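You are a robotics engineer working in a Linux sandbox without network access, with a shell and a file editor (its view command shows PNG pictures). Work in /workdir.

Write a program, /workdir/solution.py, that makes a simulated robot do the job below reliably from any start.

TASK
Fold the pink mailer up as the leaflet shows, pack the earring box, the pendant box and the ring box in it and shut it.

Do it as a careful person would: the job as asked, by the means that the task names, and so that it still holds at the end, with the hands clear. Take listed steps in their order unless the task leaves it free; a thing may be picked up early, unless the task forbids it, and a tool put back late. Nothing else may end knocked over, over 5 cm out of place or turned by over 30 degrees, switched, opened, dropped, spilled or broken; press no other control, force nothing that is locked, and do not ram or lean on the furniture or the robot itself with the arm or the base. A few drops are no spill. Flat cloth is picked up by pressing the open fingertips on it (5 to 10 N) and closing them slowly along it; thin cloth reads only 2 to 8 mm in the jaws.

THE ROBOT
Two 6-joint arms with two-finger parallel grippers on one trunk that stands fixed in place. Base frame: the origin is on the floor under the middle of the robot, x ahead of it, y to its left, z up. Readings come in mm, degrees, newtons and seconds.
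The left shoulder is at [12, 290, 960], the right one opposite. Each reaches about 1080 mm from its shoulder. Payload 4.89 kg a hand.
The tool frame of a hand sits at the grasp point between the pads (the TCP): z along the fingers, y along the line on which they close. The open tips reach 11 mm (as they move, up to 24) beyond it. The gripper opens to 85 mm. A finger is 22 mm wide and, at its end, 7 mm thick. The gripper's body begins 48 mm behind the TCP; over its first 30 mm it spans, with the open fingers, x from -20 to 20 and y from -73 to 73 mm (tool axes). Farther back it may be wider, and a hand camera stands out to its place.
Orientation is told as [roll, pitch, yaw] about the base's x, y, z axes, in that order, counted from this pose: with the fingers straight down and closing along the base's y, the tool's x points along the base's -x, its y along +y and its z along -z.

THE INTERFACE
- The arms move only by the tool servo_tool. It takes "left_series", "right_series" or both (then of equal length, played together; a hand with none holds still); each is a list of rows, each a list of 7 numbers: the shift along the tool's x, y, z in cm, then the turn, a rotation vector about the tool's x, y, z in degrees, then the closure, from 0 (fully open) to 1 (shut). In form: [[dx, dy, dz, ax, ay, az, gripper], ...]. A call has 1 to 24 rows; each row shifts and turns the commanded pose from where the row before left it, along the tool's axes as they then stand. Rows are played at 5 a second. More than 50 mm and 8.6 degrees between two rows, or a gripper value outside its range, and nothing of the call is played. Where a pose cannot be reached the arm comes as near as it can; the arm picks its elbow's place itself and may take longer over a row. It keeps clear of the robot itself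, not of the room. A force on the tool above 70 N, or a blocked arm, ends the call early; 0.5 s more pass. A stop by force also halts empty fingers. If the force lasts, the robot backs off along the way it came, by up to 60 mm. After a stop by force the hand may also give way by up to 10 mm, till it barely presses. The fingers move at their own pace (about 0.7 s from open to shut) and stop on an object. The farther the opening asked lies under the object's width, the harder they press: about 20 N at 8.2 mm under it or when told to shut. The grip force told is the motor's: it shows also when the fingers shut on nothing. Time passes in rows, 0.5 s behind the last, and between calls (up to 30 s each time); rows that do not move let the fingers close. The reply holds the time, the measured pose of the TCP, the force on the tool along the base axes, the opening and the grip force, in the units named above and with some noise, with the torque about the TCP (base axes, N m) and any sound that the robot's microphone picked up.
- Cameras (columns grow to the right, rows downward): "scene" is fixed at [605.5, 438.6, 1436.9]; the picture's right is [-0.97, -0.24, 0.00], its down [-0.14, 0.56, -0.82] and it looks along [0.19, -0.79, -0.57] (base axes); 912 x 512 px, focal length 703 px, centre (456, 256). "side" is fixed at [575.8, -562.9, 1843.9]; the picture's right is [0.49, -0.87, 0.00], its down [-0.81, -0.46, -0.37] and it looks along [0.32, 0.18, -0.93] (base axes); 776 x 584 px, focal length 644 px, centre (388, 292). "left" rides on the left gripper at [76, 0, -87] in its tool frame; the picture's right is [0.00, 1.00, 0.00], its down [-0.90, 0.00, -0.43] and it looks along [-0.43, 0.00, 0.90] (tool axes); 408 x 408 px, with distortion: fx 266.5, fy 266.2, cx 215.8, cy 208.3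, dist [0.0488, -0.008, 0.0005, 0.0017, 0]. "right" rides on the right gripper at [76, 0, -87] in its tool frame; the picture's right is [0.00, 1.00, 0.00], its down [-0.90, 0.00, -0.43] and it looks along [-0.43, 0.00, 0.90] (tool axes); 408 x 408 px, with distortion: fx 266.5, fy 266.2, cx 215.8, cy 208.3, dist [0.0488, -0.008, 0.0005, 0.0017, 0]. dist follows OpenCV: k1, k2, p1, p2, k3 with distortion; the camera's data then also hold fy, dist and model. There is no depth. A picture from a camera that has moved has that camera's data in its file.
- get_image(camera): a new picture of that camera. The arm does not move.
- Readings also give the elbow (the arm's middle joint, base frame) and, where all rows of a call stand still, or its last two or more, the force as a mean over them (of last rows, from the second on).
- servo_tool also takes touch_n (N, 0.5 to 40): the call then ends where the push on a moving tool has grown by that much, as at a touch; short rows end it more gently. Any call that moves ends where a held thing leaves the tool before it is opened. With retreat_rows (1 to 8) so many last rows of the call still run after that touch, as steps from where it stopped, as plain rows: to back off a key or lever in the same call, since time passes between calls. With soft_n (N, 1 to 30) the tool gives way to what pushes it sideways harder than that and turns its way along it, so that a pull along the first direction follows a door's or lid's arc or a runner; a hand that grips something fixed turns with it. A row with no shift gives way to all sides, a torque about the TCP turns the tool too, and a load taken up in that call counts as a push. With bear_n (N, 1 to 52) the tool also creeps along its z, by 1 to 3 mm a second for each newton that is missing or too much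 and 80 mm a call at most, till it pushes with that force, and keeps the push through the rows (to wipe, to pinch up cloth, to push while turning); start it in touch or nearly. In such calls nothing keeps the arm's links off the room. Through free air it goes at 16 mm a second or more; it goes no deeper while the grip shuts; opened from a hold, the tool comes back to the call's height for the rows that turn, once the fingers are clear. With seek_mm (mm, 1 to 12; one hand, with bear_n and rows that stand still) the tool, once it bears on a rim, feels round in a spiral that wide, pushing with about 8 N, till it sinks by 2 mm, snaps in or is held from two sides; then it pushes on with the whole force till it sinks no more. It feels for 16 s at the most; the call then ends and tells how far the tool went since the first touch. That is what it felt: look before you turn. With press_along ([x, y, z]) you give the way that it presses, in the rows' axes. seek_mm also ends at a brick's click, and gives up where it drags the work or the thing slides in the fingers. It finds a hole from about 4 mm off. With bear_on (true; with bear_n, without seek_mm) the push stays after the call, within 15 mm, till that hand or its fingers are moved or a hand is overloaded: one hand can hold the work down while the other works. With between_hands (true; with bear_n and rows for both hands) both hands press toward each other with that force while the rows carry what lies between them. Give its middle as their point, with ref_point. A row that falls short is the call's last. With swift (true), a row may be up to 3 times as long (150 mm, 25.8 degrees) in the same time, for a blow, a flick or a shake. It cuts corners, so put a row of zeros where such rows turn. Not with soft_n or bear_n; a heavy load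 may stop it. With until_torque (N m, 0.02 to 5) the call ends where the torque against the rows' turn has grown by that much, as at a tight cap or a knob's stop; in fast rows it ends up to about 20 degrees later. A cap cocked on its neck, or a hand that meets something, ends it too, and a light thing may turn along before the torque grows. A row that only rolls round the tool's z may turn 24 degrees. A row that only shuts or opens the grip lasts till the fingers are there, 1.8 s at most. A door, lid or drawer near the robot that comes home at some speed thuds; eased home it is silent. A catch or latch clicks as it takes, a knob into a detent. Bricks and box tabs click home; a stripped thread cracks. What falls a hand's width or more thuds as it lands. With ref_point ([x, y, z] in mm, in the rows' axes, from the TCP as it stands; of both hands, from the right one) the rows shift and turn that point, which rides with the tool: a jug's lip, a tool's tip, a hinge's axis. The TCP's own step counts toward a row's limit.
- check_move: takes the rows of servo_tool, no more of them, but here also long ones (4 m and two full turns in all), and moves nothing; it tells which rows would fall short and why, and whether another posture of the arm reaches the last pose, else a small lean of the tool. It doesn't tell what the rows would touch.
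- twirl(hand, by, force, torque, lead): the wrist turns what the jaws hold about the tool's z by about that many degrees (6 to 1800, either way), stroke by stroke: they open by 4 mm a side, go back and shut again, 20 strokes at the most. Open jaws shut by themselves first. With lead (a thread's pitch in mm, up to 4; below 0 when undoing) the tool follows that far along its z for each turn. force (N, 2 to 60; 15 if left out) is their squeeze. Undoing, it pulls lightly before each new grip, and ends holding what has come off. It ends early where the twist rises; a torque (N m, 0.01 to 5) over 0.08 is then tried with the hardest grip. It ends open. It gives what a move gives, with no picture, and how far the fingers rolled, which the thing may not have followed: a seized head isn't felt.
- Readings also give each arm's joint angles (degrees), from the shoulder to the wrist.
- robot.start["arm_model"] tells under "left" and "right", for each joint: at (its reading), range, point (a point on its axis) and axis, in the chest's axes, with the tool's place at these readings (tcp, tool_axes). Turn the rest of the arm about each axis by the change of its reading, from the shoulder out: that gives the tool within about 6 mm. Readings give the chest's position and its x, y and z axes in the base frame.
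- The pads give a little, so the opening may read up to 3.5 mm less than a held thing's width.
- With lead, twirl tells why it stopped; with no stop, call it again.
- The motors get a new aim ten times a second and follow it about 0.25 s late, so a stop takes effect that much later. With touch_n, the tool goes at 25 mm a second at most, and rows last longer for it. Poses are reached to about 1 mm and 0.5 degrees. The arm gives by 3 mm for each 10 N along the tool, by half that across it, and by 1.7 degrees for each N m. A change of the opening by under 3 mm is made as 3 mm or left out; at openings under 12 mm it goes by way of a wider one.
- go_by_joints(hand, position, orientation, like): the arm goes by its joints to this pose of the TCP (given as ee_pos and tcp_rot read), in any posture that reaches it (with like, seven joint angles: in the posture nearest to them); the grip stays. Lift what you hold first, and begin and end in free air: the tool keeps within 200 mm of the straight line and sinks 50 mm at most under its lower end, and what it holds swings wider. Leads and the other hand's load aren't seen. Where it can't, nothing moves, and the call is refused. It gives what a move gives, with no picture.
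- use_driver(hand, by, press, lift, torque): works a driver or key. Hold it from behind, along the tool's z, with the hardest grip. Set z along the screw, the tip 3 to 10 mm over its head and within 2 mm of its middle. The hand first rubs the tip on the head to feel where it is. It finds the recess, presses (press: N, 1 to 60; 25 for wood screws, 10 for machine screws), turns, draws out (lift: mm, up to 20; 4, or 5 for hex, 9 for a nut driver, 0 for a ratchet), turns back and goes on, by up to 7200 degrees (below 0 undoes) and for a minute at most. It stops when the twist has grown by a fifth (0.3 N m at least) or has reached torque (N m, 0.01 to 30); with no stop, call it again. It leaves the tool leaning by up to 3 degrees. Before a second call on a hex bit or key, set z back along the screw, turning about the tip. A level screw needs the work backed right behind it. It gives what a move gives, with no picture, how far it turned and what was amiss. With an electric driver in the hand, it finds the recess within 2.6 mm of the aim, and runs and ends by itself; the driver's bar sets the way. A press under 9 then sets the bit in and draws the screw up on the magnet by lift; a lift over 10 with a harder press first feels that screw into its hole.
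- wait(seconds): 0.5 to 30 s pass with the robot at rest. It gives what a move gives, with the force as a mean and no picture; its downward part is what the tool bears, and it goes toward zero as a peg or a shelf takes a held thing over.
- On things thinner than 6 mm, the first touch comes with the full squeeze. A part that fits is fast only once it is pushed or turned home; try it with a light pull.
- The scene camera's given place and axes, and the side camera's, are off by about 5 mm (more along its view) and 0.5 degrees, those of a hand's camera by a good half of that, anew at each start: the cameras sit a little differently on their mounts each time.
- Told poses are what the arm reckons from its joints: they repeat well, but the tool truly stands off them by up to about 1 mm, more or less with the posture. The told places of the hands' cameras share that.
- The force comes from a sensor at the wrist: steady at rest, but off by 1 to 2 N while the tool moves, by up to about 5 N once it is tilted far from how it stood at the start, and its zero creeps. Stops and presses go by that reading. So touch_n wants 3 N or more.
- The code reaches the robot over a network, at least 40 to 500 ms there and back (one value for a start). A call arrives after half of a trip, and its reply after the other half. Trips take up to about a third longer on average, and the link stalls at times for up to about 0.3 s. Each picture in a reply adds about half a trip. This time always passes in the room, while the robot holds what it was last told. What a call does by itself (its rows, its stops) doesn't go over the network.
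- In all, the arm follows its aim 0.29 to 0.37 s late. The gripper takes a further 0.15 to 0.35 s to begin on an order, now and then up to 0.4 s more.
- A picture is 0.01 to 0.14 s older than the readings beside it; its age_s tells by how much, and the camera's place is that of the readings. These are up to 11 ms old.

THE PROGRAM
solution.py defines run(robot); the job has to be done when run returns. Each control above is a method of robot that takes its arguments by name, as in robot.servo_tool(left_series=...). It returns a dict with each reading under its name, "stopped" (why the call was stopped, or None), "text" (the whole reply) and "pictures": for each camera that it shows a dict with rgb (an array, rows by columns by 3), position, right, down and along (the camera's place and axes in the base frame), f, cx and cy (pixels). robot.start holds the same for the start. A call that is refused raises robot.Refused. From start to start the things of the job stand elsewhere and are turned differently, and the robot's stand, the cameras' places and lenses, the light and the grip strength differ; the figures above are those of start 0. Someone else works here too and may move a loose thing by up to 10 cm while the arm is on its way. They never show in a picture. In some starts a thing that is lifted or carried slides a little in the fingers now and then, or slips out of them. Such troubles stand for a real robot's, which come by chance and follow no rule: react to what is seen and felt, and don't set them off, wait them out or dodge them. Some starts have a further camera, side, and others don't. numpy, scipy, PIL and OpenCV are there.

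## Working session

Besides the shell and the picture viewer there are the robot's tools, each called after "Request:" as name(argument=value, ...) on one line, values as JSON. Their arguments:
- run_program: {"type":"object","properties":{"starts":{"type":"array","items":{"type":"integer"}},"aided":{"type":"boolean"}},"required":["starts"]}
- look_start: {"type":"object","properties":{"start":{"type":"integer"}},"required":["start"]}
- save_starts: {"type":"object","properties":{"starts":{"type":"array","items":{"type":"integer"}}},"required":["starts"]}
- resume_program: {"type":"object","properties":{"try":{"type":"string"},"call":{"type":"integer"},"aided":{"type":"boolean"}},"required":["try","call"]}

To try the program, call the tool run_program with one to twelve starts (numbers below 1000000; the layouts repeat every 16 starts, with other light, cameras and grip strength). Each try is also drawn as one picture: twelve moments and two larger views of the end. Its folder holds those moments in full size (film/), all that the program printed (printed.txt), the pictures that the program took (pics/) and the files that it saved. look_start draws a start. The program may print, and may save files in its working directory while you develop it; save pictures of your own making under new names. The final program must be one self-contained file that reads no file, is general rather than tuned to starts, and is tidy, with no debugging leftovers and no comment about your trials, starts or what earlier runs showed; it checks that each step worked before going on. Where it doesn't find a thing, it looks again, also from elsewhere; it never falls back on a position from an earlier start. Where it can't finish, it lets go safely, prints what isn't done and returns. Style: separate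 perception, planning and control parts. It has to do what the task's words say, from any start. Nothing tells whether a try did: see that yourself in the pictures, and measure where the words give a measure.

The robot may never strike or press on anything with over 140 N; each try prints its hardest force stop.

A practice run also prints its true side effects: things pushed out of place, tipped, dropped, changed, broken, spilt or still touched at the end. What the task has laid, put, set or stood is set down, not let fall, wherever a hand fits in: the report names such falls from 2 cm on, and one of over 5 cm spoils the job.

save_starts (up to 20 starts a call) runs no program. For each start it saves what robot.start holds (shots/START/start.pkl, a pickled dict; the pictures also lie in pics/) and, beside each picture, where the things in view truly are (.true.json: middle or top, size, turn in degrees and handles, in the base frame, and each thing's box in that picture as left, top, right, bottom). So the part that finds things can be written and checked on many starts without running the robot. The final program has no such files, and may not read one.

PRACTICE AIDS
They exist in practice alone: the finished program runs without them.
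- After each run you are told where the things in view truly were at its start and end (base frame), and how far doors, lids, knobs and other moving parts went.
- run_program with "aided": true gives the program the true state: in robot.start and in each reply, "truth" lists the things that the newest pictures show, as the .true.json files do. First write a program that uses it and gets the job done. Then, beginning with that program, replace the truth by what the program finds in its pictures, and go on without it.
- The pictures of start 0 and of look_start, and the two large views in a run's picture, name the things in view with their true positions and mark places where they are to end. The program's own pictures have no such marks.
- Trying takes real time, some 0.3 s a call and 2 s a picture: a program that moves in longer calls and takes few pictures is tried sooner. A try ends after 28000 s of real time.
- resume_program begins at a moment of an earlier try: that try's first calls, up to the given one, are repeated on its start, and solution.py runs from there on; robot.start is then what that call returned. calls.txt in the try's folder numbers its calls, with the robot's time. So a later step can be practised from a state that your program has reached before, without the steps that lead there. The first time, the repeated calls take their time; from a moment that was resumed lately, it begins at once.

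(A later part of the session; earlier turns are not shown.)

```bash
cd /workdir; cat parts/3_control.py; cat parts/4_planning.py
```

```text
# =============================================================================
# Control
# =============================================================================

ROWS_PER_CALL = 24
COMPLIANCE = np.array([0.15, 0.15, 0.3])  # mm per newton along the tool's axes
FINGERS_DOWN = np.diag([-1.0, 1.0, -1.0])


class Slipped(Trouble):
    """What the hand held has left it."""


class Link:
    """The robot, with its latest readings."""

    def __init__(self, robot):
        self.robot = robot
        self.readings = robot.start
        self.sounds = []

    def servo(self, side, rows, **options):
        try:
            self.readings = self.robot.servo_tool(**{f"{side}_series": rows}, **options)
        except self.robot.Refused as refusal:
            raise Trouble(f"a move was refused: {refusal}")
        self.sounds.append(str(self.readings.get("heard") or ""))
        return self.readings

    def picture(self, camera):
        return self.robot.get_image(camera=camera)["pictures"][camera]


def rows_between(start, poses, step, turn_step):
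    """The poses, with more put in so that no row is longer than the steps."""
    fine = []
    for pose in poses:
        shift, spin = pose.p - start.p, rotation_vector(start.R.T @ pose.R)
        count = max(1, math.ceil(max(np.linalg.norm(shift) / step, np.linalg.norm(spin) / turn_step) - 1e-6))
        fine += [Pose(start.p + shift * i / count, start.R @ rotation_matrix(spin * i / count), pose.w)
                 for i in range(1, count + 1)]
        start = pose
    return fine


def servo_row(a, b):
    closure = min(1.0, max(0.0, 1 - b.w / FULL_OPENING))
    return [float(v) for v in (*(a.R.T @ (b.p - a.p) / 10), *rotation_vector(a.R.T @ b.R), closure)]


class Hand:
    """Moves one hand through poses of the base frame."""

    def __init__(self, link, side):
        self.link, self.side = link, side
        self.arm = Arm(link.robot.start, side)
        self.other = None
        self.aim = self.pose()
        self.tare = self.force()
        self.kept_height = None

    def reading(self, name):
        return np.array(self.link.readings[f"{self.side}_{name}"], float)

    def opening(self):
        return float(self.reading("opening"))

    def force(self):
        return self.reading("contact_force")

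    def joints(self):
        return self.reading("joint angles")[self.arm.moving]

    def pose(self):
        R = Rotation.from_euler("xyz", self.reading("tcp_rot"), degrees=True).as_matrix() @ FINGERS_DOWN
        return Pose(self.reading("ee_pos"), R, min(self.opening(), FULL_OPENING))

    def spheres(self):
        return np.vstack([hand_spheres(self.pose()), self.arm.spheres(self.joints())])

    def resync(self):
        """Takes the robot's aim from the measured pose and the load that deflects it."""
        p, R, _ = self.pose()
        load = self.force() - self.tare
        if np.linalg.norm(load) > 2:
            p = p - R @ (COMPLIANCE * (R.T @ load))
        self.aim = Pose(p, R, self.aim.w)

    def check(self, poses):
        """Refuses a way that is out of reach or that meets the other arm."""
        others, joints = self.other.spheres(), self.joints()
        before = sphere_gap(self.spheres(), others)
        for pose in poses:
            joints = self.arm.inverse(pose, joints)
            if joints is None:
                raise Trouble(f"the {self.side} hand cannot reach {pose.p.round()}")
            if sphere_gap(np.vstack([hand_spheres(pose), self.arm.spheres(joints)]), others) < min(0, before - 2):
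                raise Trouble(f"the {self.side} hand would meet the other arm at {pose.p.round()}")

    def check_arrival(self, reply):
        """A row that falls short ends its call, and the aim stays where the arm got to."""
        if "short" in reply["text"]:
            wanted = self.aim.p
            self.resync()
            if np.linalg.norm(self.aim.p - wanted) > 15:
                raise Trouble(f"the {self.side} hand fell short of {wanted.round()}")

    def follow(self, poses, step=40.0, turn_step=8.0, holding=False, **options):
        """Goes through the poses; tells whether a touch ended the move."""
        todo = rows_between(self.aim, poses, step, turn_step)
        self.check(todo)
        while todo:
            part, todo = todo[:ROWS_PER_CALL], todo[ROWS_PER_CALL:]
            rows = [servo_row(a, b) for a, b in zip([self.aim] + part, part)]
            reply = self.link.servo(self.side, rows, **options)
            self.aim = part[-1]
            if not reply["stopped"]:
                self.check_arrival(reply)
                continue
            self.resync()
            self.other.restore()
            reason = str(reply["stopped"])
            if "as much as was asked" in reason:
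                return True
            if "left the tool" not in reason:
                raise Trouble(f"the {self.side} hand was stopped: {reason}")
            if holding:
                raise Slipped(f"the {self.side} hand lost its hold")
            row = re.search(r"stopped in row (\d+)", reply["text"])
            todo = rows_between(self.aim, part[int(row.group(1)) - 1 if row else -1:] + todo, step, turn_step)
        return False

    def go(self, pose, **options):
        return self.follow([pose], **options)

    def shift(self, shift, **options):
        return self.go(shifted(self.aim, shift), **options)

    def grip(self, w):
        self.go(self.aim._replace(w=w))
        return self.opening()

    def travel(self, pose, height):
        """Goes to a pose in free air, crossing at or above a height, and comes to rest."""
        start, goal = self.aim, self.arm.track([pose])
        if goal is None:
            raise Trouble(f"the {self.side} hand cannot reach {pose.p.round()}")
        a, b = (p + UP * max(0.0, height - p[2]) for p in (start.p, pose.p))
        joints, goal = self.joints(), goal[0]
        count = int(abs(goal - joints)[3:].max() / 40) + 1
        way = [start._replace(p=a)] if a[2] > start.p[2] else []
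        way += [Pose(a + (b - a) * i / count, self.arm.forward(joints + (goal - joints) * i / count)[1], pose.w)
                for i in range(1, count)]
        self.follow(way + [pose._replace(p=b), pose, pose])
        self.tare = self.force()
        self.resync()

    def feel_down(self, pose, above=5.0, below=8.0, force=4.0):
        """Comes down on a surface expected at the pose; gives how much higher it lay, or None."""
        if self.go(shifted(pose, UP * above), touch_n=4 * force) or \
                self.go(shifted(pose, -UP * below), touch_n=force):
            return self.aim.p[2] - pose.p[2]
        return None

    def bear_down(self, force):
        """Presses straight down and keeps pressing while the other hand works."""
        down = [float(v) for v in self.aim.R.T @ -UP]
        self.follow([self.aim] * 4, bear_n=force, bear_on=True, press_along=down)
        self.resync()

    def keep_height(self, height):
        """Holds the TCP at a measured height against a springy load."""
        self.kept_height = None
        for _ in range(5):
            error = height - self.pose().p[2]
            if abs(error) < 0.5:
                break
            self.follow([shifted(self.aim, UP * error)] * 4)
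        self.kept_height = height

    def restore(self):
        """A stop of either hand takes the preload off both; this puts it back."""
        if self.kept_height is not None:
            self.resync()
            self.keep_height(self.kept_height)

    def lift_off(self, shift):
        """Ends a press and moves clear."""
        self.kept_height = None
        self.resync()
        self.shift(shift)
        self.tare = self.force()
        self.resync()

    def best_roll(self, poses):
        """The poses, or the same with the tool rolled half a turn, whichever suits the wrist."""
        choices = []
        for option in (poses, [rolled(pose, 180) for pose in poses]):
            course = self.arm.track(option)
            if course is not None:
                choices.append((abs(course[:, -1]).max(), option))
        if not choices:
            raise Trouble(f"the {self.side} hand cannot follow the way from {poses[0].p.round()}")
        return min(choices, key=lambda choice: choice[0])[1]


# =============================================================================
# Planning
# =============================================================================

# A crease is pushed on from below, `along` its hinge and `radius` from it, round to `overfold`, by fingers
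# that stand `skew` to it.  It then springs back to about `rest`, and has to stay over `least`.
Crease = namedtuple("Crease", "name along radius overfold skew rest least")
# Where the mailer lies for a step: `inset` from the table's front edge, the base's y, and its yaw.
Station = namedtuple("Station", "inset y yaw")
# Where on the mailer the left hand pins it down, and how that hand stands.
Pin = namedtuple("Pin", "x y azimuth camera_below")

# for each edge of the blank: the stations that let it overhang, the pin and the creases
CREASING = (
    ((Station(93, -295, 180),), Pin(-45, -3, -70, False),
     (Crease("right front ear", -70, 33, 170, -10, 88, 65), Crease("right back ear", 70, 33, 170, 15, 88, 65),
      Crease("right outer wall", 0, 85, 93, -22, 41, 28))),
    ((Station(203, -350, 90),), Pin(45, 115, -70, True),
     (Crease("flap", -25, 31, 135, 10, 66, 50),)),
    ((Station(61, -385, 25), Station(78, -385, 15), Station(93, -385, 5)), Pin(30, 30, -75, True),
     (Crease("left front ear", -70, 33, 170, 17, 88, 65), Crease("left back ear", 70, 33, 170, -15, 88, 65),
      Crease("left outer wall", 0, 85, 93, 22, 41, 28))),
)
CREASING_TILT = 36.0
ASSEMBLY = Station(55, -335, -90)
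TURNING_SPOT = Station(135, -410, None)
# The back and the front wall are swung up by fingers that lean from one angle to another.  The card gives, so the
# fingers `swing` past upright; the wall then springs back to about `rest`.
Raising = namedtuple("Raising", "pin leans swing rest")
RAISING = {1: Raising(Pin(-20, -20, -50, True), (-33, 45), 107, 44),
           -1: Raising(Pin(-5, 20, -90, False), (-48, 38), 106, 50)}
SHOULDER = (12.0, -290.0)
WALL_TOP = 51.5
WALL_READS = 9.4  # the opening on a rolled side wall
# The boxes go into a row along the mailer's X.  The hand does not fit next to the side walls, so a box is set
# down at `entry`, gripped at `grip_height` and turned by `roll`, and is then nudged to its `slot`.  The last one
# is let go just above the floor, as there is no room for the fingers between its neighbours.
Packing = namedtuple("Packing", "name grip_height entry roll slot")
PACKING = (Packing("earring box", 6, 11, 0, 42.5), Packing("pendant box", 7, -33, 10, -48.5),
           Packing("ring box", 11, None, 0, None))
LAST_DROP = 10.5
PACKING_LEAN = 27.0
GRIP_SPARE = 14.0


def station_frame(table, station):
    return Frame(table.edge + station.inset, station.y, table.z, station.yaw)


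def left_rest(table):
    return Pose(np.array([520.0, 220.0, table.z + 260]), leaning(-70, 0), 0.0)


def view(target, distance, azimuth=0.0, tilt=0.0, camera_below=True):
    """A pose from which the hand's camera sees the target clear of the fingers."""
    R = leaning(azimuth, tilt, camera_below)
    return Pose(np.asarray(target) - R[:, 2] * distance, R, FULL_OPENING)


def table_views(z):
    """Views that cover the table before the right arm, first from high up and then from nearer."""
    rows = ((715, 340), (830, 240), (680, 240))
    return [view((x, y, z), distance) for i, (x, distance) in enumerate(rows) for y in (-640, -410, -180)[::(-1) ** i]]


def calibration_views(blank):
    middle = blank.frame(*BLANK_MIDDLE)
    return [view(middle, *way) for way in ((190, -75, 10), (290, 0, 0), (190, 80, 10), (300, 55, 32))]


def top_view(card):
    return view(card.frame(0, 20), 290)


def front_view(card):
    """A view of the open mailer's front wall, wings and flap."""
    return view(card.frame(0, 45, 55), 175, 0, 16)


def inside_view(card):
    return view(card.frame(0, 0, 20), 170, 0, 15)


def side_views(card):
    """Views of the mailer from its right, which leave room for the left hand."""
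    return [view(card.frame(*BLANK_MIDDLE), *way) for way in ((300, 55, 32), (330, 85, 35), (380, 35, 30))]


def tip_against(point, normal, R):
    """The shut fingers, with their foremost corner along the normal on the plane through the point."""
    corners = np.array([[x, y, tip_reach(0)] for x in (-PAD_HALF_WIDTH, PAD_HALF_WIDTH)
                        for y in (-PAD_THICKNESS, PAD_THICKNESS)]) @ R.T
    depth = corners @ normal
    weights = np.exp((depth - depth.max()) / 2)
    corner = weights @ corners / weights.sum()
    return Pose(point - corner - normal * (depth.max() - corner @ normal), R, 0.0)


def blank_route(start, goal, table, most_turn=180.0):
    """Frames that take the blank from start toward goal; wide turns are made where there is room."""
    change = wrap(goal.yaw - start.yaw)
    keys = [start]
    if abs(change) > 20:
        spot = np.array([table.edge + TURNING_SPOT.inset, TURNING_SPOT.y, table.z])
        made = float(np.clip(change, -most_turn, most_turn))
        for yaw in start.yaw + np.linspace(0, made, int(abs(made) / 10) + 2):
            keys.append(Frame(*(spot - turn(UP, yaw) @ [*BLANK_MIDDLE, 0]), yaw))
    if abs(change) <= most_turn:
        keys.append(Frame(*goal.o, start.yaw + change))
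    return [start] + [a.toward(b, share) for a, b in zip(keys, keys[1:])
                      for share in np.linspace(0, 1, int(np.linalg.norm(b.o - a.o) / 30) + 2)[1:]]


def within_reach(point):
    return np.linalg.norm(point[:2] - SHOULDER) < 930


def slide_way(route, table):
    """The way of the open fingertips that drags the flat blank along the route for as long as they stay on
    the table, and the frame that the blank comes to.

    It turns best when pressed on a side wall.  It lags behind the fingers, so they go and turn a little further.
    """
    options, start = [], route[0]
    for x in (-126, 126, 0):
        way = [Pose(start(x, 0) + 1.05 * (frame(x, 0) - start(x, 0)) + UP * (THICKNESS + tip_reach(FULL_OPENING)),
                    tool_axes(-UP, turn(UP, 1.25 * (frame.yaw - start.yaw)) @ start.ex), FULL_OPENING)
               for frame in route]
        rooms = [(pose.p[0] - 50 * abs(pose.R[0, 1]) - table.edge) * within_reach(pose.p) for pose in way]
        count = next((i for i, room in enumerate(rooms) if room < 20), len(way))
        if count > 1:
            options.append((x != 0, count, min(rooms), way[:count]))
    if not options:
        raise Trouble("the mailer lies where it cannot be dragged")
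    way = max(options, key=lambda option: option[:3])[3]
    return way, route[len(way) - 1]


def carry_way(card, route):
    """The way of fingers that pinch the upright right back ear and take the blank along the route."""
    x, y, _ = card.frame.local(card.point("right back ear", 103, 70))
    return [Pose(frame(x, y, 36), tool_axes(-UP, frame.ey), 0.0) for frame in route]


def pin_pose(card, pin):
    return tip_against(card.frame(pin.x, pin.y, THICKNESS), -UP, leaning(pin.azimuth, 35, pin.camera_below))


def crease_way(card, crease):
    """Approach, push and retreat of the shut fingers that fold an overhanging panel up and over."""
    _, hinge, outward, _ = PANELS[crease.name]
    spot = np.array(hinge) + np.array(outward) * crease.radius + np.abs(outward[::-1]) * crease.along
    overhang = max(np.dot(point - spot, outward) for name in CARRIED[crease.name] for point in PANELS[name].outline)
    away = card.frame.vector(*outward)
    R = leaning(math.degrees(math.atan2(-away[1], -away[0])) + crease.skew, CREASING_TILT)

    def pushing(angle, gap=0.0):
        folded = card.folded({crease.name: angle})
        return tip_against(folded.point(crease.name, *spot, -gap), folded.placed(crease.name)[0][:, 2], R)

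    under = pushing(0, 1.4 * overhang + 7)
    beside = shifted(under, away * (overhang + 14))
    most = crease.overfold
    push = [pushing(angle) for angle in np.linspace(0, most, int(most / 12) + 2)]
    retreat = [pushing(angle, (most - angle) * 0.1) for angle in np.linspace(most, most / 2, 5)[1:]]
    retreat.append(shifted(pushing(most / 2, 24), -25 * R[:, 2]))
    return [shifted(beside, UP * 70), beside, under], push + push[-1:] * 2, retreat


def best_station(table, stations, pin, creases, left_arm, right_arm):
    """The station at which both arms work most at ease."""
    def strain(station):
        card = Card(station_frame(table, station))
        return max([left_arm.strain([pin_pose(card, pin)])]
                   + [right_arm.strain(crease_way(card, crease)[0]) for crease in creases])

    return min(stations, key=strain)


def wall_way(card, s):
    """The way of fingers that pinch a right ear and swing its wall up."""
    raising, wall, ear = RAISING[s], f"{ENDS[s]} wall", f"right {ENDS[s]} ear"
    way = []
    for angle in np.linspace(card.angle(wall), raising.swing, 16):
        lean = np.interp(angle, (0, 93), raising.leans)
        fingers = card.frame.vector(0, s * sind(lean), -cosd(lean))
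        spot = card.folded({wall: angle, ear: 90}).point(ear, 115.5, s * 81)
        way.append(Pose(spot - 7 * fingers, tool_axes(fingers, card.frame.ey), 0.0))
    return way


def clamp_way(card):
    """Fingertips on the corners of both right ears, which stand the back and front wall up as they sink and close."""
    def corner(angle):
        along, out = 30.8, 44.5
        return 49 + along * cosd(angle) - out * sind(angle), HINGE_Z + along * sind(angle) + out * cosd(angle)

    def pressing(back, front, give, spare):
        (y_back, z), (y_front, _) = corner(back), corner(front)
        w = min(y_back + y_front + spare, FULL_OPENING)
        return Pose(card.frame(80.5, (y_back - y_front) / 2, z - give + tip_reach(w)), tool_axes(-UP, card.frame.ex), w)

    back, front = card.angle("back wall"), card.angle("front wall")
    way = [pressing(back, front, give, 9) for give in (3, 7.5, 7.5)]
    for angle in np.linspace(max(back, front) + 3, 88, 11):
        pose = pressing(angle, angle, np.interp(angle, (55, 75, 88), (7.5, 6, 4.5)), np.interp(angle, (65, 88), (10, 7)))
        # the tips must keep their load, or they slip over the corners: sink before closing, close before rising
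        way += [pose._replace(w=way[-1].w) if pose.p[2] < way[-1].p[2] else way[-1]._replace(w=pose.w), pose]
    return way


def side_pose(frame, k, inward, height, tilt, w, y=5.0, lean=25.0):
    """Fingers astride a side wall, told by the outer pad's tip from the wall's foot."""
    across = -k * frame.ex * cosd(tilt) + UP * sind(tilt)
    fingers = (-k * frame.ex * sind(tilt) - UP * cosd(tilt)) * cosd(lean) + frame.ey * sind(lean)
    tip = frame(k * (83 - inward), y, HINGE_Z + height)
    return Pose(tip + across * w / 2 - fingers * tip_reach(w), tool_axes(fingers, -frame.ey), w)


def roll_way(frame, k):
    """One finger stands the outer wall up while the other turns the inner wall over and down."""
    steps = ((-104, 16, 45, 40), (-75, 38, 45, 40), (-45, 48, 45, 40), (-20, 45, 45, 40), (-3, 40, 45, 40),
             (-2, 39, 22, 40), (-2, 38, 0, 40), (-2, 27, 0, 36), (-2, 11, 0, 27))
    return [side_pose(frame, k, *step) for step in steps]


def wall_top_pose(frame, k):
    return tip_against(frame(k * 77, 0, WALL_TOP), -UP, side_pose(frame, k, 0, 0, 0, 0, lean=20).R)


def wing_pose(frame, k, angle):
    """Shut fingers from the side, on the back of a wing of the upright lid."""
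    skew = np.interp(angle, (90, 170), (0, 22))
    R = tool_axes(frame.vector(-k * cosd(skew) * sind(65), sind(skew) * sind(65), -cosd(65)), UP)
    along, normal = frame.vector(k * cosd(angle), -sind(angle)), frame.vector(-k * sind(angle), -cosd(angle))
    spot = frame(k * 72.3, 50.5, 101.5) + along * 29 - normal * HINGE_Z
    p = tip_against(spot, normal, R).p
    return Pose(np.r_[p[:2], spot[2] - tip_reach(0) * R[2, 2]], R, 0.0)


def wing_way(frame, k, overfold):
    """Approach, push and retreat of the shut fingers that fold a wing."""
    start = shifted(wing_pose(frame, k, 0), 10 * frame.ey)
    approach = [shifted(start, frame.vector(50 * k, 0, 40)), shifted(start, frame.vector(40 * k, 0)), start]
    push = [wing_pose(frame, k, angle) for angle in (*range(10, 181, 10), *[overfold] * 5)]
    retreat = [wing_pose(frame, k, angle) for angle in range(170, 69, -20)]
    return approach, push, retreat + [shifted(retreat[-1], frame.vector(60 * k, 0, 30))]


def lid_pose(frame, lid, flap, lean, w=None, reach=27.0):
    """One fingertip on the lid and one on the flap, or, with an opening given, on the lid alone."""
    ridge = np.array([50.5 - 94.5 * sind(lid), 49.5 + 94.5 * cosd(lid)])
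    down_lid, fingers = np.array([sind(lid), -cosd(lid)]), np.array([sind(lean), -cosd(lean)])
    across = np.array([cosd(lean), sind(lean)])
    on_lid = ridge + HINGE_Z * np.array([cosd(lid), sind(lid)])
    if w is None:
        both = lid + flap
        on_flap = ridge + reach * np.array([-sind(both), cosd(both)]) + HINGE_Z * np.array([cosd(both), sind(both)])
        on_lid = on_lid + down_lid * ((on_flap - on_lid) @ fingers) / (down_lid @ fingers)
        w = float((on_lid - on_flap) @ across)
    else:
        on_lid = on_lid + down_lid * reach
    p = on_lid - across * w / 2 - fingers * tip_reach(w)
    return Pose(frame(0, *p), tool_axes(frame.vector(0, *fingers), frame.ex), w)


def lid_way(frame, lid):
    """Tuck: the fingers astride the flap's crease bring the lid down from an angle and squeeze the flap in behind
    the front wall.  Press: the hand stands up, and its rear finger presses the lid home."""
    steps = ((4, 76, 0), (20, 78, 0), (30, 82, 0), (38, 92, 0), (45, 102, 6), (51, 112, 16), (58, 116, 24),
             (65, 116, 30), (71, 113, 32))
    tuck = [lid_pose(frame, *step) for step in ((lid, 68, max(0, lid - 56)), *steps) if step[0] >= lid]
    press = [lid_pose(frame, angle, 90, lean, 37, 26) for angle, lean in ((77, 18), (81, 4), (86, 0), (91, 0), (96, 0))]
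    return tuck + press[:1], press[1:]


def steadying_pose(frame):
    """The end of the shut fingers on the left wall's outer top edge, clear of the lid's way."""
    R = leaning(frame.yaw, 38)
    return Pose(frame(-84.5, -10, WALL_TOP - 0.5) + R @ [4, 0, -tip_reach(0)], R, 0.0)


def lid_top_pose(frame):
    """Shut fingers on the shut lid, near its front."""
    return tip_against(frame(0, -28, WALL_TOP), -UP, tool_axes(-UP, frame.ex))


def box_grip(box, size, lean, height, quarter=0):
    """Open fingers round a box, leaning toward its Y (turned by quarters), their lowest corner at a height."""
    frame, width = Frame(*box.o, box.yaw + 90 * quarter), size[quarter % 2]
    R = tool_axes(frame.vector(0, sind(lean), -cosd(lean)), -frame.ey)
    tip = frame(0, 0.25 * (size[2] - height) * sind(lean), height + PAD_HALF_WIDTH * sind(lean))
    return Pose(tip - R[:, 2] * tip_reach(width), R, width + GRIP_SPARE)


def like_yaws(box, size, yaw):
    """The box's frame, told with the turn nearest to the yaw among those that look the same."""
    return Frame(*box.o, yaw + wrap(box.yaw - yaw, 90 if size[0] == size[1] else 180))


def parking_spots(table, blank):
    """Places for the small boxes that are clear of the blank, now and while it is worked on."""
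    rim = np.array([blank.frame(*point) for points, _ in RIMS.values() for point in points])
    spots = [Frame(table.edge + inset, y, table.z, ASSEMBLY.yaw)
             for y in (-745, -660, -830) for inset in (55, 140, 225)]
    return [spot for spot in spots if np.linalg.norm(rim - spot.o, axis=1).min() > 55 and within_reach(spot.o)]


def parking_moves(box, size, spot, clutter):
    """Pairs of a grip and a set-down, those first that keep the hand best clear of other things."""
    plan, taken = clutter
    goal = like_yaws(spot, size, box.yaw)
    ring = np.array([[cosd(angle), sind(angle)] for angle in range(0, 360, 45)])
    moves = []
    for quarter in range(4):
        for lean in (0, 18, 32):
            for roll in (0, 180):
                grip, drop = (rolled(box_grip(frame, size, lean, 4, quarter), roll) for frame in (box, goal))
                spheres = hand_spheres(grip)
                under = plan.at(taken, spheres[:, None, :2] + spheres[:, None, 3:] * ring).mean(axis=1)
                lowness = np.interp(spheres[:, 2] - spheres[:, 3] - box.o[2], (20, 30, 70, 85), (1, 0.4, 0.2, 0))
                twist = 2 + grip.R[0, 0] + drop.R[0, 0]
                moves.append(((under * lowness * spheres[:, 3]).sum() + 0.1 * lean + 0.5 * twist, grip, drop))
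    return [move[1:] for move in sorted(moves, key=lambda move: move[0])]


def packing_way(frame, packing, x, drop):
    """The way of the shut fingers from beside the mailer to over a box's place, and the pose at that place."""
    size = BOXES[packing.name]

    def holding(*place):
        return box_grip(Frame(*frame(*place), frame.yaw), size, PACKING_LEAN, packing.grip_height)._replace(w=0)

    level, heel = holding(x, 0, THICKNESS + drop), frame(x + size[0] / 2, 0, THICKNESS)
    R = turn(frame.ey, packing.roll)
    goal = Pose(heel + R @ (level.p - heel), R @ level.R, 0.0)
    way = [holding(170, -20, 32), holding(150, -20, 60), holding(x, -20, 60), holding(x, -6, 58)]
    return way + [shifted(goal, frame.vector(0, -4, 35)), shifted(goal, UP * 26)], goal


def packing_axes(frame):
    return tool_axes(frame.vector(0, sind(PACKING_LEAN), -cosd(PACKING_LEAN)), -frame.ey)


def nudge_pose(frame, size, x, y, k):
    """Shut fingers at the upper rim of a box whose middle is at (x, y), on the side away from k."""
    R = packing_axes(frame)
    corner = frame(x - k * (size[0] / 2 + PAD_THICKNESS), y - 2, THICKNESS + size[2] - 4.5)
    return Pose(corner - R @ [PAD_HALF_WIDTH, 0, tip_reach(0)], R, 0.0)


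def wing_clearance(card, boxes):
    """How much room the wings' tips will have beside the boxes, which are told in the mailer's frame."""
    corners = np.array([box(x * BOXES[name][0] / 2, y * BOXES[name][1] / 2)
                        for name, box in boxes.items() for x in (-1, 1) for y in (-1, 1)])
    return min(72.3 - HINGE_Z + 38.7 * cosd(card.angle(f"{side} wing")) - (k * corners[:, 0]).max()
               for k, side in SIDES.items())


def closing_up_pose(frame, x, y, w):
    """Open fingertips on the tops of the two outer boxes, either side of the middle one at (x, y)."""
    right, left = (BOXES[packing.name][2] for packing in PACKING[:2])
    R = turn(frame.ey, math.degrees((left - right) / 65)) @ packing_axes(frame)
    return Pose(frame(x, y - 2, THICKNESS + (left + right) / 2) - R @ [PAD_HALF_WIDTH, 0, tip_reach(w)], R, w)
```

```bash
cd /workdir; cat parts/5_job.py
```

```text
# =============================================================================
# The job
# =============================================================================

TRIES = 4
LIKELY_TABLE_HEIGHT = 750.0
LOW, HIGH = 130.0, 250.0  # travelling heights over the table, without and with the lid up


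class Job:
    """The steps of the job, each one checked before the next."""

    def __init__(self, robot):
        self.link = Link(robot)
        self.left, self.right = Hand(self.link, "left"), Hand(self.link, "right")
        self.left.other, self.right.other = self.right, self.left
        self.eyes = Eyes()
        self.table = Table(LIKELY_TABLE_HEIGHT, None)
        self.card = None
        self.boxes, self.spots = {}, {}
        self.clear = LOW

    def steps(self):
        return (("finding the things", self.survey),
                ("clearing the boxes away", self.park_boxes),
                ("creasing the right side", lambda: self.crease(*CREASING[0])),
                ("creasing the tuck flap", lambda: self.crease(*CREASING[1])),
                ("creasing the left side", lambda: self.crease(*CREASING[2])),
                ("raising the back wall", lambda: self.raise_wall(1)),
                ("raising the front wall", lambda: self.raise_wall(-1)),
                ("rolling the left wall over", lambda: self.roll_side(-1)),
                ("rolling the right wall over", lambda: self.roll_side(1)),
                ("folding the right wing", lambda: self.fold_wing(1)),
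                ("folding the left wing", lambda: self.fold_wing(-1)),
                ("packing the boxes", self.pack_boxes),
                ("shutting the lid", self.shut_lid))

    # ---- getting about and looking

    def travel(self, hand, pose):
        hand.travel(pose, self.table.z + self.clear)

    def park_left(self):
        self.left.travel(left_rest(self.table), self.table.z + LOW)

    def stand_aside(self):
        """Puts the right hand where it leaves room for the left and sees the mailer."""
        self.travel(self.right, side_views(self.card)[0])

    def shoot(self, pose=None):
        if pose is not None:
            self.travel(self.right, pose)
        spheres = np.vstack([hand_spheres(self.right.pose()), self.left.spheres()])
        return self.eyes.shot(self.link.picture("right"), spheres)

    def shots(self, views):
        """Shots from those of the views that the arm reaches, taken as they are asked for."""
        return (self.shoot(pose) for pose in views if self.right.arm.track([pose]) is not None)

    def look_at_card(self, expected=None, doubtful=(), aside=False):
        """Finds the mailer afresh, and the angles of its doubtful hinges, from more sides if need be."""
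        expected = expected or self.card
        first = front_view if expected.angle("back wall") > 80 else top_view
        views = ([] if aside else [first(expected)]) + side_views(expected)
        wanted = 2 if expected.angle("back wall") > 20 and not aside else 1
        shots = []
        for shot in self.shots(views):
            shots.append(shot)
            card = len(shots) >= wanted and self.eyes.fit_card(shots[-wanted:], expected, doubtful)
            if card:
                self.card = card
                return
        raise Trouble("the mailer is not to be seen")

    def look_at_box(self, name):
        """Finds a box afresh, near its last place or anywhere on the table; gives the close shot of it."""
        for _ in range(TRIES):
            last = self.boxes.get(name)
            near = [view(last.o, distance, 0, 12) for distance in (180, 300)] if last else []
            for shot in self.shots(near + table_views(self.table.z)):
                box = self.eyes.find_box([shot], name, self.table.z)
                if box:
                    self.boxes[name] = box
                    if last and box.near(last, 25, 180):
                        return shot
                    break
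        raise Trouble(f"the {name} is not to be seen")

    def find_blank(self):
        shots = []
        for shot in self.shots(table_views(self.table.z)):
            shots.append(shot)
            self.card = len(shots) % 3 == 0 and self.eyes.find_blank(shots[-3:], self.table.z)
            if self.card:
                return shots
        raise Trouble("the mailer is not to be seen")

    def feel_table(self):
        pose = tip_against(self.card.frame(0, 20, THICKNESS), -UP, leaning(0, 0))
        self.travel(self.right, shifted(pose, UP * 50))
        found = self.right.feel_down(pose, above=25, below=25)
        if found is None:
            raise Trouble("the table is not to be felt")
        self.right.lift_off(UP * 30)
        return self.card.frame.o[2] + found

    def survey(self):
        """Finds the table, the blank and the boxes, and calibrates the camera on the blank."""
        self.park_left()
        for _ in range(TRIES):
            overview = self.find_blank()
            z = self.feel_table()
            shots = list(self.shots(calibration_views(self.card)))
            self.card = self.eyes.calibrate(shots, Card(Frame(*self.card.frame.o[:2], z, self.card.frame.yaw)))
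            if self.card:
                break
        else:
            raise Trouble("the camera could not be calibrated on the mailer")
        for shot in overview:
            shot.mount(self.eyes.mount)
        self.table = Table(z, front_edge(overview, z))
        found = {name: self.eyes.find_box(overview, name, z) for name in BOXES}
        self.boxes = {name: box for name, box in found.items() if box}

    # ---- the small boxes

    def take_box(self, name, grip):
        """Takes the box if it still stands where the grip was planned for; tells whether it is held."""
        hand, planned = self.right, self.boxes[name]
        self.travel(hand, shifted(grip, UP * 55))
        box = self.eyes.find_box([self.shoot()], name, planned.o[2])
        if not box or not like_yaws(box, BOXES[name], planned.yaw).near(planned, 3, 4):
            self.boxes[name] = box or planned
            return False
        if not hand.go(grip, touch_n=8) and -5 < hand.grip(0) - (grip.w - GRIP_SPARE) < 2:
            return True
        self.let_go(grip.w)
        return False

    def let_go(self, w):
        self.right.grip(w)
        self.right.lift_off(UP * 55)

    def park_box(self, name):
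        """Puts a box on its spot, unless it stands there."""
        hand, spot = self.right, self.spots[name]
        for _ in range(2 * TRIES):
            shot = self.look_at_box(name)
            if self.clear == HIGH and within_walls(self.card.frame, self.boxes[name].o):
                raise Trouble(f"the {name} lies askew in the mailer")
            if like_yaws(self.boxes[name], BOXES[name], spot.yaw).near(spot, 15, 15):
                return
            moves = parking_moves(self.boxes[name], BOXES[name], spot, clutter_map(shot, self.boxes, name))
            grip, drop = next((move for move in moves if hand.arm.track(
                [shifted(pose, UP * height) for pose in move for height in (LOW, 55, 0)]) is not None), (None, None))
            if grip is None:
                raise Trouble(f"the {name} is out of reach")
            if not self.take_box(name, grip):
                continue
            try:
                hand.follow([shifted(grip, UP * 30, 0), shifted(drop, UP * 30, 0), shifted(drop, UP * 6, 0)],
                            step=25, holding=True)
                hand.go(shifted(drop, -UP * 4, 0), touch_n=3, holding=True)
                self.boxes[name] = spot
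            except Slipped:
                self.boxes[name] = Frame(*hand.aim.p[:2], self.table.z, 0)
            self.let_go(grip.w)
        raise Trouble(f"the {name} could not be put aside")

    def park_boxes(self):
        for name in BOXES.keys() - self.boxes.keys():
            self.look_at_box(name)
        spots = parking_spots(self.table, self.card)
        if len(spots) < len(BOXES):
            raise Trouble("there is no room for the boxes")
        self.spots = dict(zip(sorted(BOXES, key=lambda name: self.boxes[name].o[1]), spots))
        for name in self.spots:
            self.park_box(name)

    # ---- moving and holding the blank

    def slide(self, goal):
        """Drags the flat blank toward the goal with the open fingertips."""
        hand = self.right
        way, reached = slide_way(blank_route(self.card.frame, goal, self.table, most_turn=95), self.table)
        way = hand.best_roll(way)
        self.travel(hand, shifted(way[0], UP * 25))
        found = hand.feel_down(way[0])
        if found is not None and abs(found) < 6:
            hand.follow([shifted(pose, UP * (found - 6)) for pose in way], step=8, turn_step=4)
        hand.lift_off(UP * 40)
        return reached

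    def carry(self, goal):
        """Takes the blank toward the goal by an upright ear; gives the frame that it came to."""
        hand, route = self.right, blank_route(self.card.frame, goal, self.table)
        way = hand.best_roll(carry_way(self.card, route))
        self.travel(hand, shifted(way[0], UP * 50, 40))
        if not hand.go(way[0]._replace(w=40), touch_n=8) and hand.grip(0) > 1:
            with suppress(Slipped):
                hand.follow(way, step=15, turn_step=5, holding=True)
        reached = route[np.argmin([np.linalg.norm(pose.p - hand.aim.p) for pose in way])]
        hand.grip(34)
        hand.lift_off(UP * 60)
        return reached

    def bring_to(self, station):
        goal = station_frame(self.table, station)
        for _ in range(3 * TRIES):
            if self.card.frame.near(goal, 6, 3):
                return
            mover = self.carry if self.card.angle("right back ear") > 70 else self.slide
            self.look_at_card(self.card.moved(mover(goal)))
        raise Trouble("the mailer could not be brought into place")

    def pin(self, station, pin, above=40):
        """Brings the blank to the station and pins it to the table with the left hand."""
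        for _ in range(TRIES):
            self.bring_to(station)
            pose = pin_pose(self.card, pin)
            self.stand_aside()
            self.left.travel(shifted(pose, UP * above), self.table.z + LOW)
            found = self.left.feel_down(pose)
            if found is not None and abs(found) < 6:
                self.left.bear_down(30)
                self.look_at_card(aside=True)
                if self.card.frame.near(station_frame(self.table, station), 9, 5):
                    return
            self.unpin()
            self.look_at_card()
        raise Trouble("the mailer could not be pinned down")

    def unpin(self):
        self.stand_aside()
        self.left.lift_off(UP * 50 - 60 * self.left.aim.R[:, 2])
        self.park_left()

    # ---- folding

    def crease(self, stations, pin, creases):
        """Over-folds the creases of one edge of the blank, which overhangs the table for that."""
        station = best_station(self.table, stations, pin, creases, self.left.arm, self.right.arm)
        self.look_at_card()
        for _ in range(TRIES):
            self.pin(station, pin)
            for crease in creases:
                approach, push, retreat = crease_way(self.card, crease)
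                self.right.travel(approach[0], 0)
                self.right.follow(approach[1:])
                self.right.follow(push, step=12)
                self.right.follow(retreat, step=15)
                self.card = self.card.folded({crease.name: crease.rest})
            self.unpin()
            self.look_at_card(doubtful=[crease.name for crease in creases])
            self.card = self.card.folded({crease.name: min(self.card.angle(crease.name), crease.rest + 1)
                                          for crease in creases})
            creases = [crease for crease in creases if self.card.angle(crease.name) < crease.least]
            if not creases:
                return
        raise Trouble(f"the {creases[0].name} does not stay folded")

    def raise_wall(self, s):
        """Swings the back (s = 1) or front wall up by its right ear, past upright, so that it stays half up."""
        hand, wall, (pin, _, _, rest) = self.right, f"{ENDS[s]} wall", RAISING[s]
        for _ in range(TRIES):
            self.pin(ASSEMBLY, pin, above=90)
            way = hand.best_roll(wall_way(self.card, s))
            self.travel(hand, shifted(way[0], UP * 50, 22))
            self.clear = HIGH
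            if not hand.go(way[0]._replace(w=22), touch_n=8) and hand.grip(0) > 1:
                with suppress(Slipped):
                    hand.follow(way[1:], holding=True)
            hand.grip(22)
            hand.lift_off(UP * 30 - 40 * hand.aim.R[:, 2])
            self.unpin()
            self.look_at_card(self.card.folded({wall: rest}), doubtful=[wall, "right outer wall"])
            if self.card.angle(wall) > rest - 7:
                return
        raise Trouble(f"the {wall} does not stay up")

    def hand_at(self, k):
        return self.right if k > 0 else self.left

    def clamp_ears(self):
        """The right hand stands the front and back wall up by their ears and holds them so; tells if it does."""
        hand, walls, way = self.right, ("back wall", "front wall"), clamp_way(self.card)
        self.travel(hand, shifted(way[0], UP * 30))
        found = hand.feel_down(way[0], above=9, force=3)
        if found is None or found > 9:
            return False
        hand.follow(way[1:])
        self.peek()  # TEMP
        height, upright = way[-1].p[2] + 4.5, self.card.folded({"back wall": 87, "front wall": 87, "lid": -8})
        for least, most in ((83, 91), (82, 91), (80, 92)):
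            hand.keep_height(height)
            card = self.eyes.fit_card([self.shoot()], upright, (*walls, "lid", "right outer wall"))
            if card is None or not card.frame.near(self.card.frame, 6, 3):
                return False
            low, high = sorted(card.angle(wall) for wall in walls)
            if low > least and high < most:
                self.card = self.card.moved(card.frame)
                return True
            if low < 70:
                return False
            height += np.clip((low + high) / 2 - 87, -2, 2) / 1.6
        return False

    @contextmanager
    def ears_clamped(self):
        held = self.clamp_ears()
        yield held
        hand, frame = self.right, self.card.frame
        self.park_left()
        hand.lift_off(frame.vector(6, 0, 6) if held else UP * 12)
        hand.follow([shifted(hand.aim, frame.vector(*way)) for way in ((0, 0, 20), (20, -25, 40), (20, -25, 100))])

    @contextmanager
    def wall_held(self, k):
        """The hand on that side pinches a rolled side wall; tells if it has it."""
        hand, frame = self.hand_at(k), self.card.frame
        pose = side_pose(frame, k, -10, 25, 0, 26, y=-8)
        if k < 0:
            self.stand_aside()
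        self.travel(hand, shifted(pose, frame.vector(0, -12, 40)))
        held = not hand.go(pose, touch_n=8) and abs(hand.grip(0) - WALL_READS) < 1.5
        if held:
            hand.shift(-2 * UP)
        yield held
        self.stand_aside() if k < 0 else self.park_left()
        hand.follow([hand.aim._replace(w=26)] * 3)
        hand.lift_off(frame.vector(0, -20, 60))
        hand.shift(frame.vector(70 * k, -20, 40))
        if k < 0:
            self.park_left()

    def roll_over(self, k):
        """Rolls a side wall over the ears, and presses its tab into the floor; tells whether that clicked."""
        hand, frame = self.hand_at(k), self.card.frame
        way = roll_way(frame, k)
        self.travel(hand, shifted(way[0], frame.vector(40 * k, 0, 110)))
        hand.follow([shifted(way[0], frame.vector(40 * k, 0)), way[0]])
        self.link.sounds.clear()
        hand.follow(way[1:], step=12, turn_step=5)
        hand.follow([side_pose(frame, k, -1.5, 13, 0, 14)] * 3)
        hand.follow([side_pose(frame, k, -1.5, 14.5, 0, 9.7)._replace(w=0)] * 4)
        hand.shift(-5 * UP)
        hand.follow([side_pose(frame, k, -3, 14, 0, 20)] * 2 + [side_pose(frame, k, -8, 60, 0, 26)])
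        top = wall_top_pose(frame, k)
        hand.follow([shifted(top, 8.5 * UP)] * 4)
        if hand.opening() < 1.5:
            hand.follow([shifted(top, -9.5 * UP)] * 2, step=3)
        else:
            hand.grip(26)
        hand.lift_off(UP * 20)
        hand.shift(frame.vector(40 * k, -30, 60))
        return "click" in " ".join(self.link.sounds)

    def roll_side(self, k):
        """Rolls a side wall till it is heard and seen to be locked."""
        side = SIDES[k]
        locks = {name: angle for name, angle in LOCKED.items() if side in name or name in ("back wall", "front wall")}
        for _ in range(TRIES):
            with self.ears_clamped() if k < 0 else self.wall_held(-1) as held:
                clicked = held and self.roll_over(k)
            if clicked:
                self.look_at_card(self.card.folded(locks), doubtful=[f"{side} outer wall"])
            else:
                self.look_at_card(doubtful=[name for name in locks if "ear" not in name])
            if clicked and self.card.angle(f"{side} outer wall") > 80:
                if k > 0:
                    self.card = self.card.folded(LOCKED)
                return
        raise Trouble(f"the {side} wall does not lock")

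    def fold_wing(self, k):
        """Over-folds a wing till it rests square: then it passes between its wall and the boxes."""
        hand, wing = self.hand_at(k), f"{SIDES[k]} wing"
        for _ in range(TRIES):
            overfold = 183 if self.card.angle(wing) > 80 else 191
            with self.wall_held(-k) as held:
                if held:
                    approach, push, retreat = wing_way(self.card.frame, k, overfold)
                    self.travel(hand, approach[0])
                    hand.follow(approach[1:])
                    hand.follow(push, step=10)
                    hand.follow(retreat, step=10)
                    self.card = self.card.folded({wing: 90})
            self.look_at_card(doubtful=[wing])
            if self.card.angle(wing) > 87.5:
                return
        raise Trouble(f"the {wing} does not stay folded")

    # ---- packing and shutting

    def look_inside(self):
        """The boxes that stand in the mailer, each with its frame told in the mailer's."""
        shot = self.shoot(inside_view(self.card))
        card = self.eyes.fit_card([shot], self.card)
        if card is None or not card.frame.near(self.card.frame, 10, 5):
            self.look_at_card()
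            shot = self.shoot(inside_view(self.card))
        else:
            self.card = card
        frame = self.card.frame
        found = {name: self.eyes.find_box([shot], name, self.table.z + THICKNESS, frame) for name in BOXES}
        return {name: Frame(*frame.local(box.o), box.yaw - frame.yaw) for name, box in found.items() if box}

    def put_in(self, packing, x):
        """Takes a box from its spot and sets it down in the mailer."""
        hand, name, size = self.right, packing.name, BOXES[packing.name]
        box = like_yaws(self.boxes[name], size, self.card.frame.yaw)
        grip = box_grip(box, size, PACKING_LEAN, packing.grip_height)
        if not self.take_box(name, grip):
            return
        drop = 0.0 if packing.slot else LAST_DROP
        way, goal = packing_way(self.card.frame, packing, x, drop)
        way.insert(0, shifted(grip, UP * 32, 0))
        with suppress(Slipped):
            hand.follow(way + way[-1:], step=20, holding=True)
            hand.go(shifted(goal, -UP * (0 if drop else 2)), touch_n=3, holding=True)
            if hand.aim.p[2] - goal.p[2] > 6:
                hand.follow(way[::-1] + [shifted(grip, UP * 6, 0)], step=20, holding=True)
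                hand.go(shifted(grip, -UP * 4, 0), touch_n=3, holding=True)
        hand.follow([hand.aim._replace(w=size[0] + 6)] * 4)
        hand.lift_off(self.card.frame.vector(0, -10, 55))
        hand.shift(self.card.frame.vector(0, -40, 40))

    def nudge(self, name, x, y, goal):
        """Pushes a box that stands at (x, y) in the mailer along its X to the goal."""
        hand, frame, size, k = self.right, self.card.frame, BOXES[name], np.sign(goal)
        start = shifted(nudge_pose(frame, size, x, y, k), -4 * k * frame.ex)
        hand.travel(shifted(start, frame.vector(0, -20, 60)), 0)
        hand.go(shifted(start, UP * 12))
        if not hand.go(start, touch_n=3):
            hand.follow([nudge_pose(frame, size, goal, y, k)] * 2, step=3)
        retreat = ((-3 * k, 0, 0), (-3 * k, -10, 50), (0, -50, 90))
        hand.follow([shifted(hand.aim, frame.vector(*way)) for way in retreat])

    def close_up_row(self, x, y):
        """Draws the outer boxes against the middle one at (x, y), out of the wings' way."""
        hand, frame = self.right, self.card.frame
        start = closing_up_pose(frame, x, y, 62)
        hand.travel(shifted(start, frame.vector(0, -20, 60)), 0)
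        hand.go(shifted(start, UP * 12))
        found = hand.feel_down(start, below=4)
        if found is not None and abs(found) < 3:
            for w in (62, 58, 54, 50):
                hand.follow([shifted(closing_up_pose(frame, x, y, w), UP * (found - 1.8))] * 2)
        hand.lift_off(frame.vector(0, -10, 50))
        hand.shift(frame.vector(0, -40, 40))

    def pack_boxes(self):
        """Looks inside, and does the next thing that the row of boxes lacks, till it is whole."""
        goals, closings = {}, 0
        for _ in range(5 * TRIES):
            inside = self.look_inside()
            missing = [packing for packing in PACKING if packing.name not in inside]
            if not missing:
                if wing_clearance(self.card, inside) > (2.5 if closings < 3 else 0.0):
                    return
                self.close_up_row(*inside[PACKING[-1].name].o[:2])
                closings += 1
                continue
            astray = [packing for packing in PACKING if packing.slot and packing.name in inside
                      and np.sign(packing.slot) * (packing.slot - inside[packing.name].o[0]) > 2]
            if astray:
                name, slot = astray[0].name, astray[0].slot
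                x, y, _ = inside[name].o
                again = name in goals and abs(slot - x) < 5
                goals[name] = goals[name] + (slot - x) / 2 if again else slot + np.sign(slot)
                self.nudge(name, x, y, goals[name])
                continue
            for packing in missing[::-1]:
                self.park_box(packing.name)
            x = missing[0].entry
            if x is None:
                x = np.mean([box.o[0] - np.sign(box.o[0]) * BOXES[name][0] / 2 for name, box in inside.items()])
            self.put_in(missing[0], x)
        raise Trouble("the boxes could not be set in a row")

    @contextmanager
    def steadied(self):
        """The left hand keeps the mailer from skidding, which would shake the boxes apart; tells if it does."""
        pose = steadying_pose(self.card.frame)
        self.stand_aside()
        self.left.travel(shifted(pose, self.card.frame.vector(-20, 0, 40)), self.table.z + LOW)
        found = self.left.feel_down(pose)
        held = found is not None and abs(found) < 6
        if held:
            self.left.bear_down(20)
        yield held
        self.unpin()

    def tuck_lid(self):
        """Brings the lid down with its flap inside; tells whether it went all the way."""
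        hand = self.right
        tuck, press = lid_way(self.card.frame, self.card.angle("lid"))
        with self.steadied() as held:
            if not held:
                return False
            self.travel(hand, shifted(tuck[0], -25 * tuck[0].R[:, 2]))
            hand.go(shifted(tuck[0], -4 * tuck[0].R[:, 2]))
            for pose in tuck[1:]:
                hand.follow([pose] * 2, step=8, turn_step=4)
            hand.follow(press + press[-1:], step=8, turn_step=4, touch_n=7)
            home = hand.pose().p[2] < press[-2].p[2] + 3
            hand.lift_off(UP * 80)
        return home

    def press_lid(self):
        """Presses on a lid whose flap is in, harder if a wing has caught; tells whether it went all the way."""
        hand, pose = self.right, lid_top_pose(self.card.frame)
        self.travel(hand, shifted(pose, UP * 60))
        if hand.go(shifted(pose, -UP * 5), touch_n=8) and hand.pose().p[2] > pose.p[2] + 3:
            hand.go(shifted(pose, -UP * 3), touch_n=20)
        home = abs(hand.pose().p[2] - pose.p[2]) < 3.5
        hand.lift_off(UP * 80)
        return home

    def shut_lid(self):
        """Works on the lid till it is felt to go home and seen to stay there."""
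        self.look_at_card(doubtful=["lid"])
        for _ in range(2 * TRIES):
            home = self.tuck_lid() if self.card.angle("lid") < 64 else self.press_lid()
            self.look_at_card(self.card.folded({"lid": 90, "flap": 88}), doubtful=["lid"])
            if home and self.card.angle("lid") > 87:
                return
        raise Trouble("the lid does not stay shut")

    # ---- when a step goes wrong

    def back_off(self):
        """Sets down what a hand holds, lets go, and lifts both hands clear."""
        for hand in (self.right, self.left):
            with suppress(Trouble):
                hand.kept_height = None
                hand.resync()
                if hand.aim.w < hand.opening() - 1:
                    if hand.opening() > 30:
                        hand.shift(UP * (self.table.z - hand.aim.p[2]), touch_n=3)
                    hand.grip(hand.opening() + GRIP_SPARE)
                if hand.aim.p[2] < self.table.z + self.clear:
                    hand.lift_off(-40 * hand.aim.R[:, 2])
                    hand.shift(UP * max(0.0, self.table.z + self.clear - hand.aim.p[2]))
        with suppress(Trouble):
            self.park_left()

    def attempt(self, step):
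        """Does a step, from a fresh look if it fails once; gives what stood in its way, or None."""
        failure = None
        for _ in range(2):
            try:
                if failure and self.card:
                    self.look_at_card()
                return step()
            except Trouble as trouble:
                failure = trouble
                self.back_off()
        return failure


def run(robot):
    job = Job(robot)
    steps = job.steps()
    for index, (_, step) in enumerate(steps):
        failure = job.attempt(step)
        if failure:
            print(f"Stopped, as {failure}. Not done: {'; '.join(name for name, _ in steps[index:])}.")
            return
    print("The mailer is folded, packed and shut.")
```

```bash
cd /workdir; ls runs | tail -12; cat lg.sh; for r in $(ls -d runs/* | tail -3); do echo $r; grep -v '^$' $r/printed.txt | cut -c1-200 | head -50; done
```

```text
084_start100
084_start101
084_start102
084_start103
084_start96
084_start97
084_start98
084_start99
085_start97
086_start97
087_start103
088_start99
#!/bin/bash
# lg.sh run [from-pattern]
sed -n "/${2:-.}/,\$p" runs/$1*/log.txt | sed 's/ t0 err \[[^]]*\] [-0-9.]*//; s/\.0\([], ]\)/\1/g; s/\([0-9]\)\.\([] ]\)/\1\2/g; s/  */ /g; s/\[ /[/g; s/, 75[0-9]\]/]/g; s/, 741//; s/ liw=[0-9(]*)//; s/ lwt=[0-9(]*)//' | cut -c1-${3:-170}
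runs/086_start97
runs/087_start103
runs/088_start99
```

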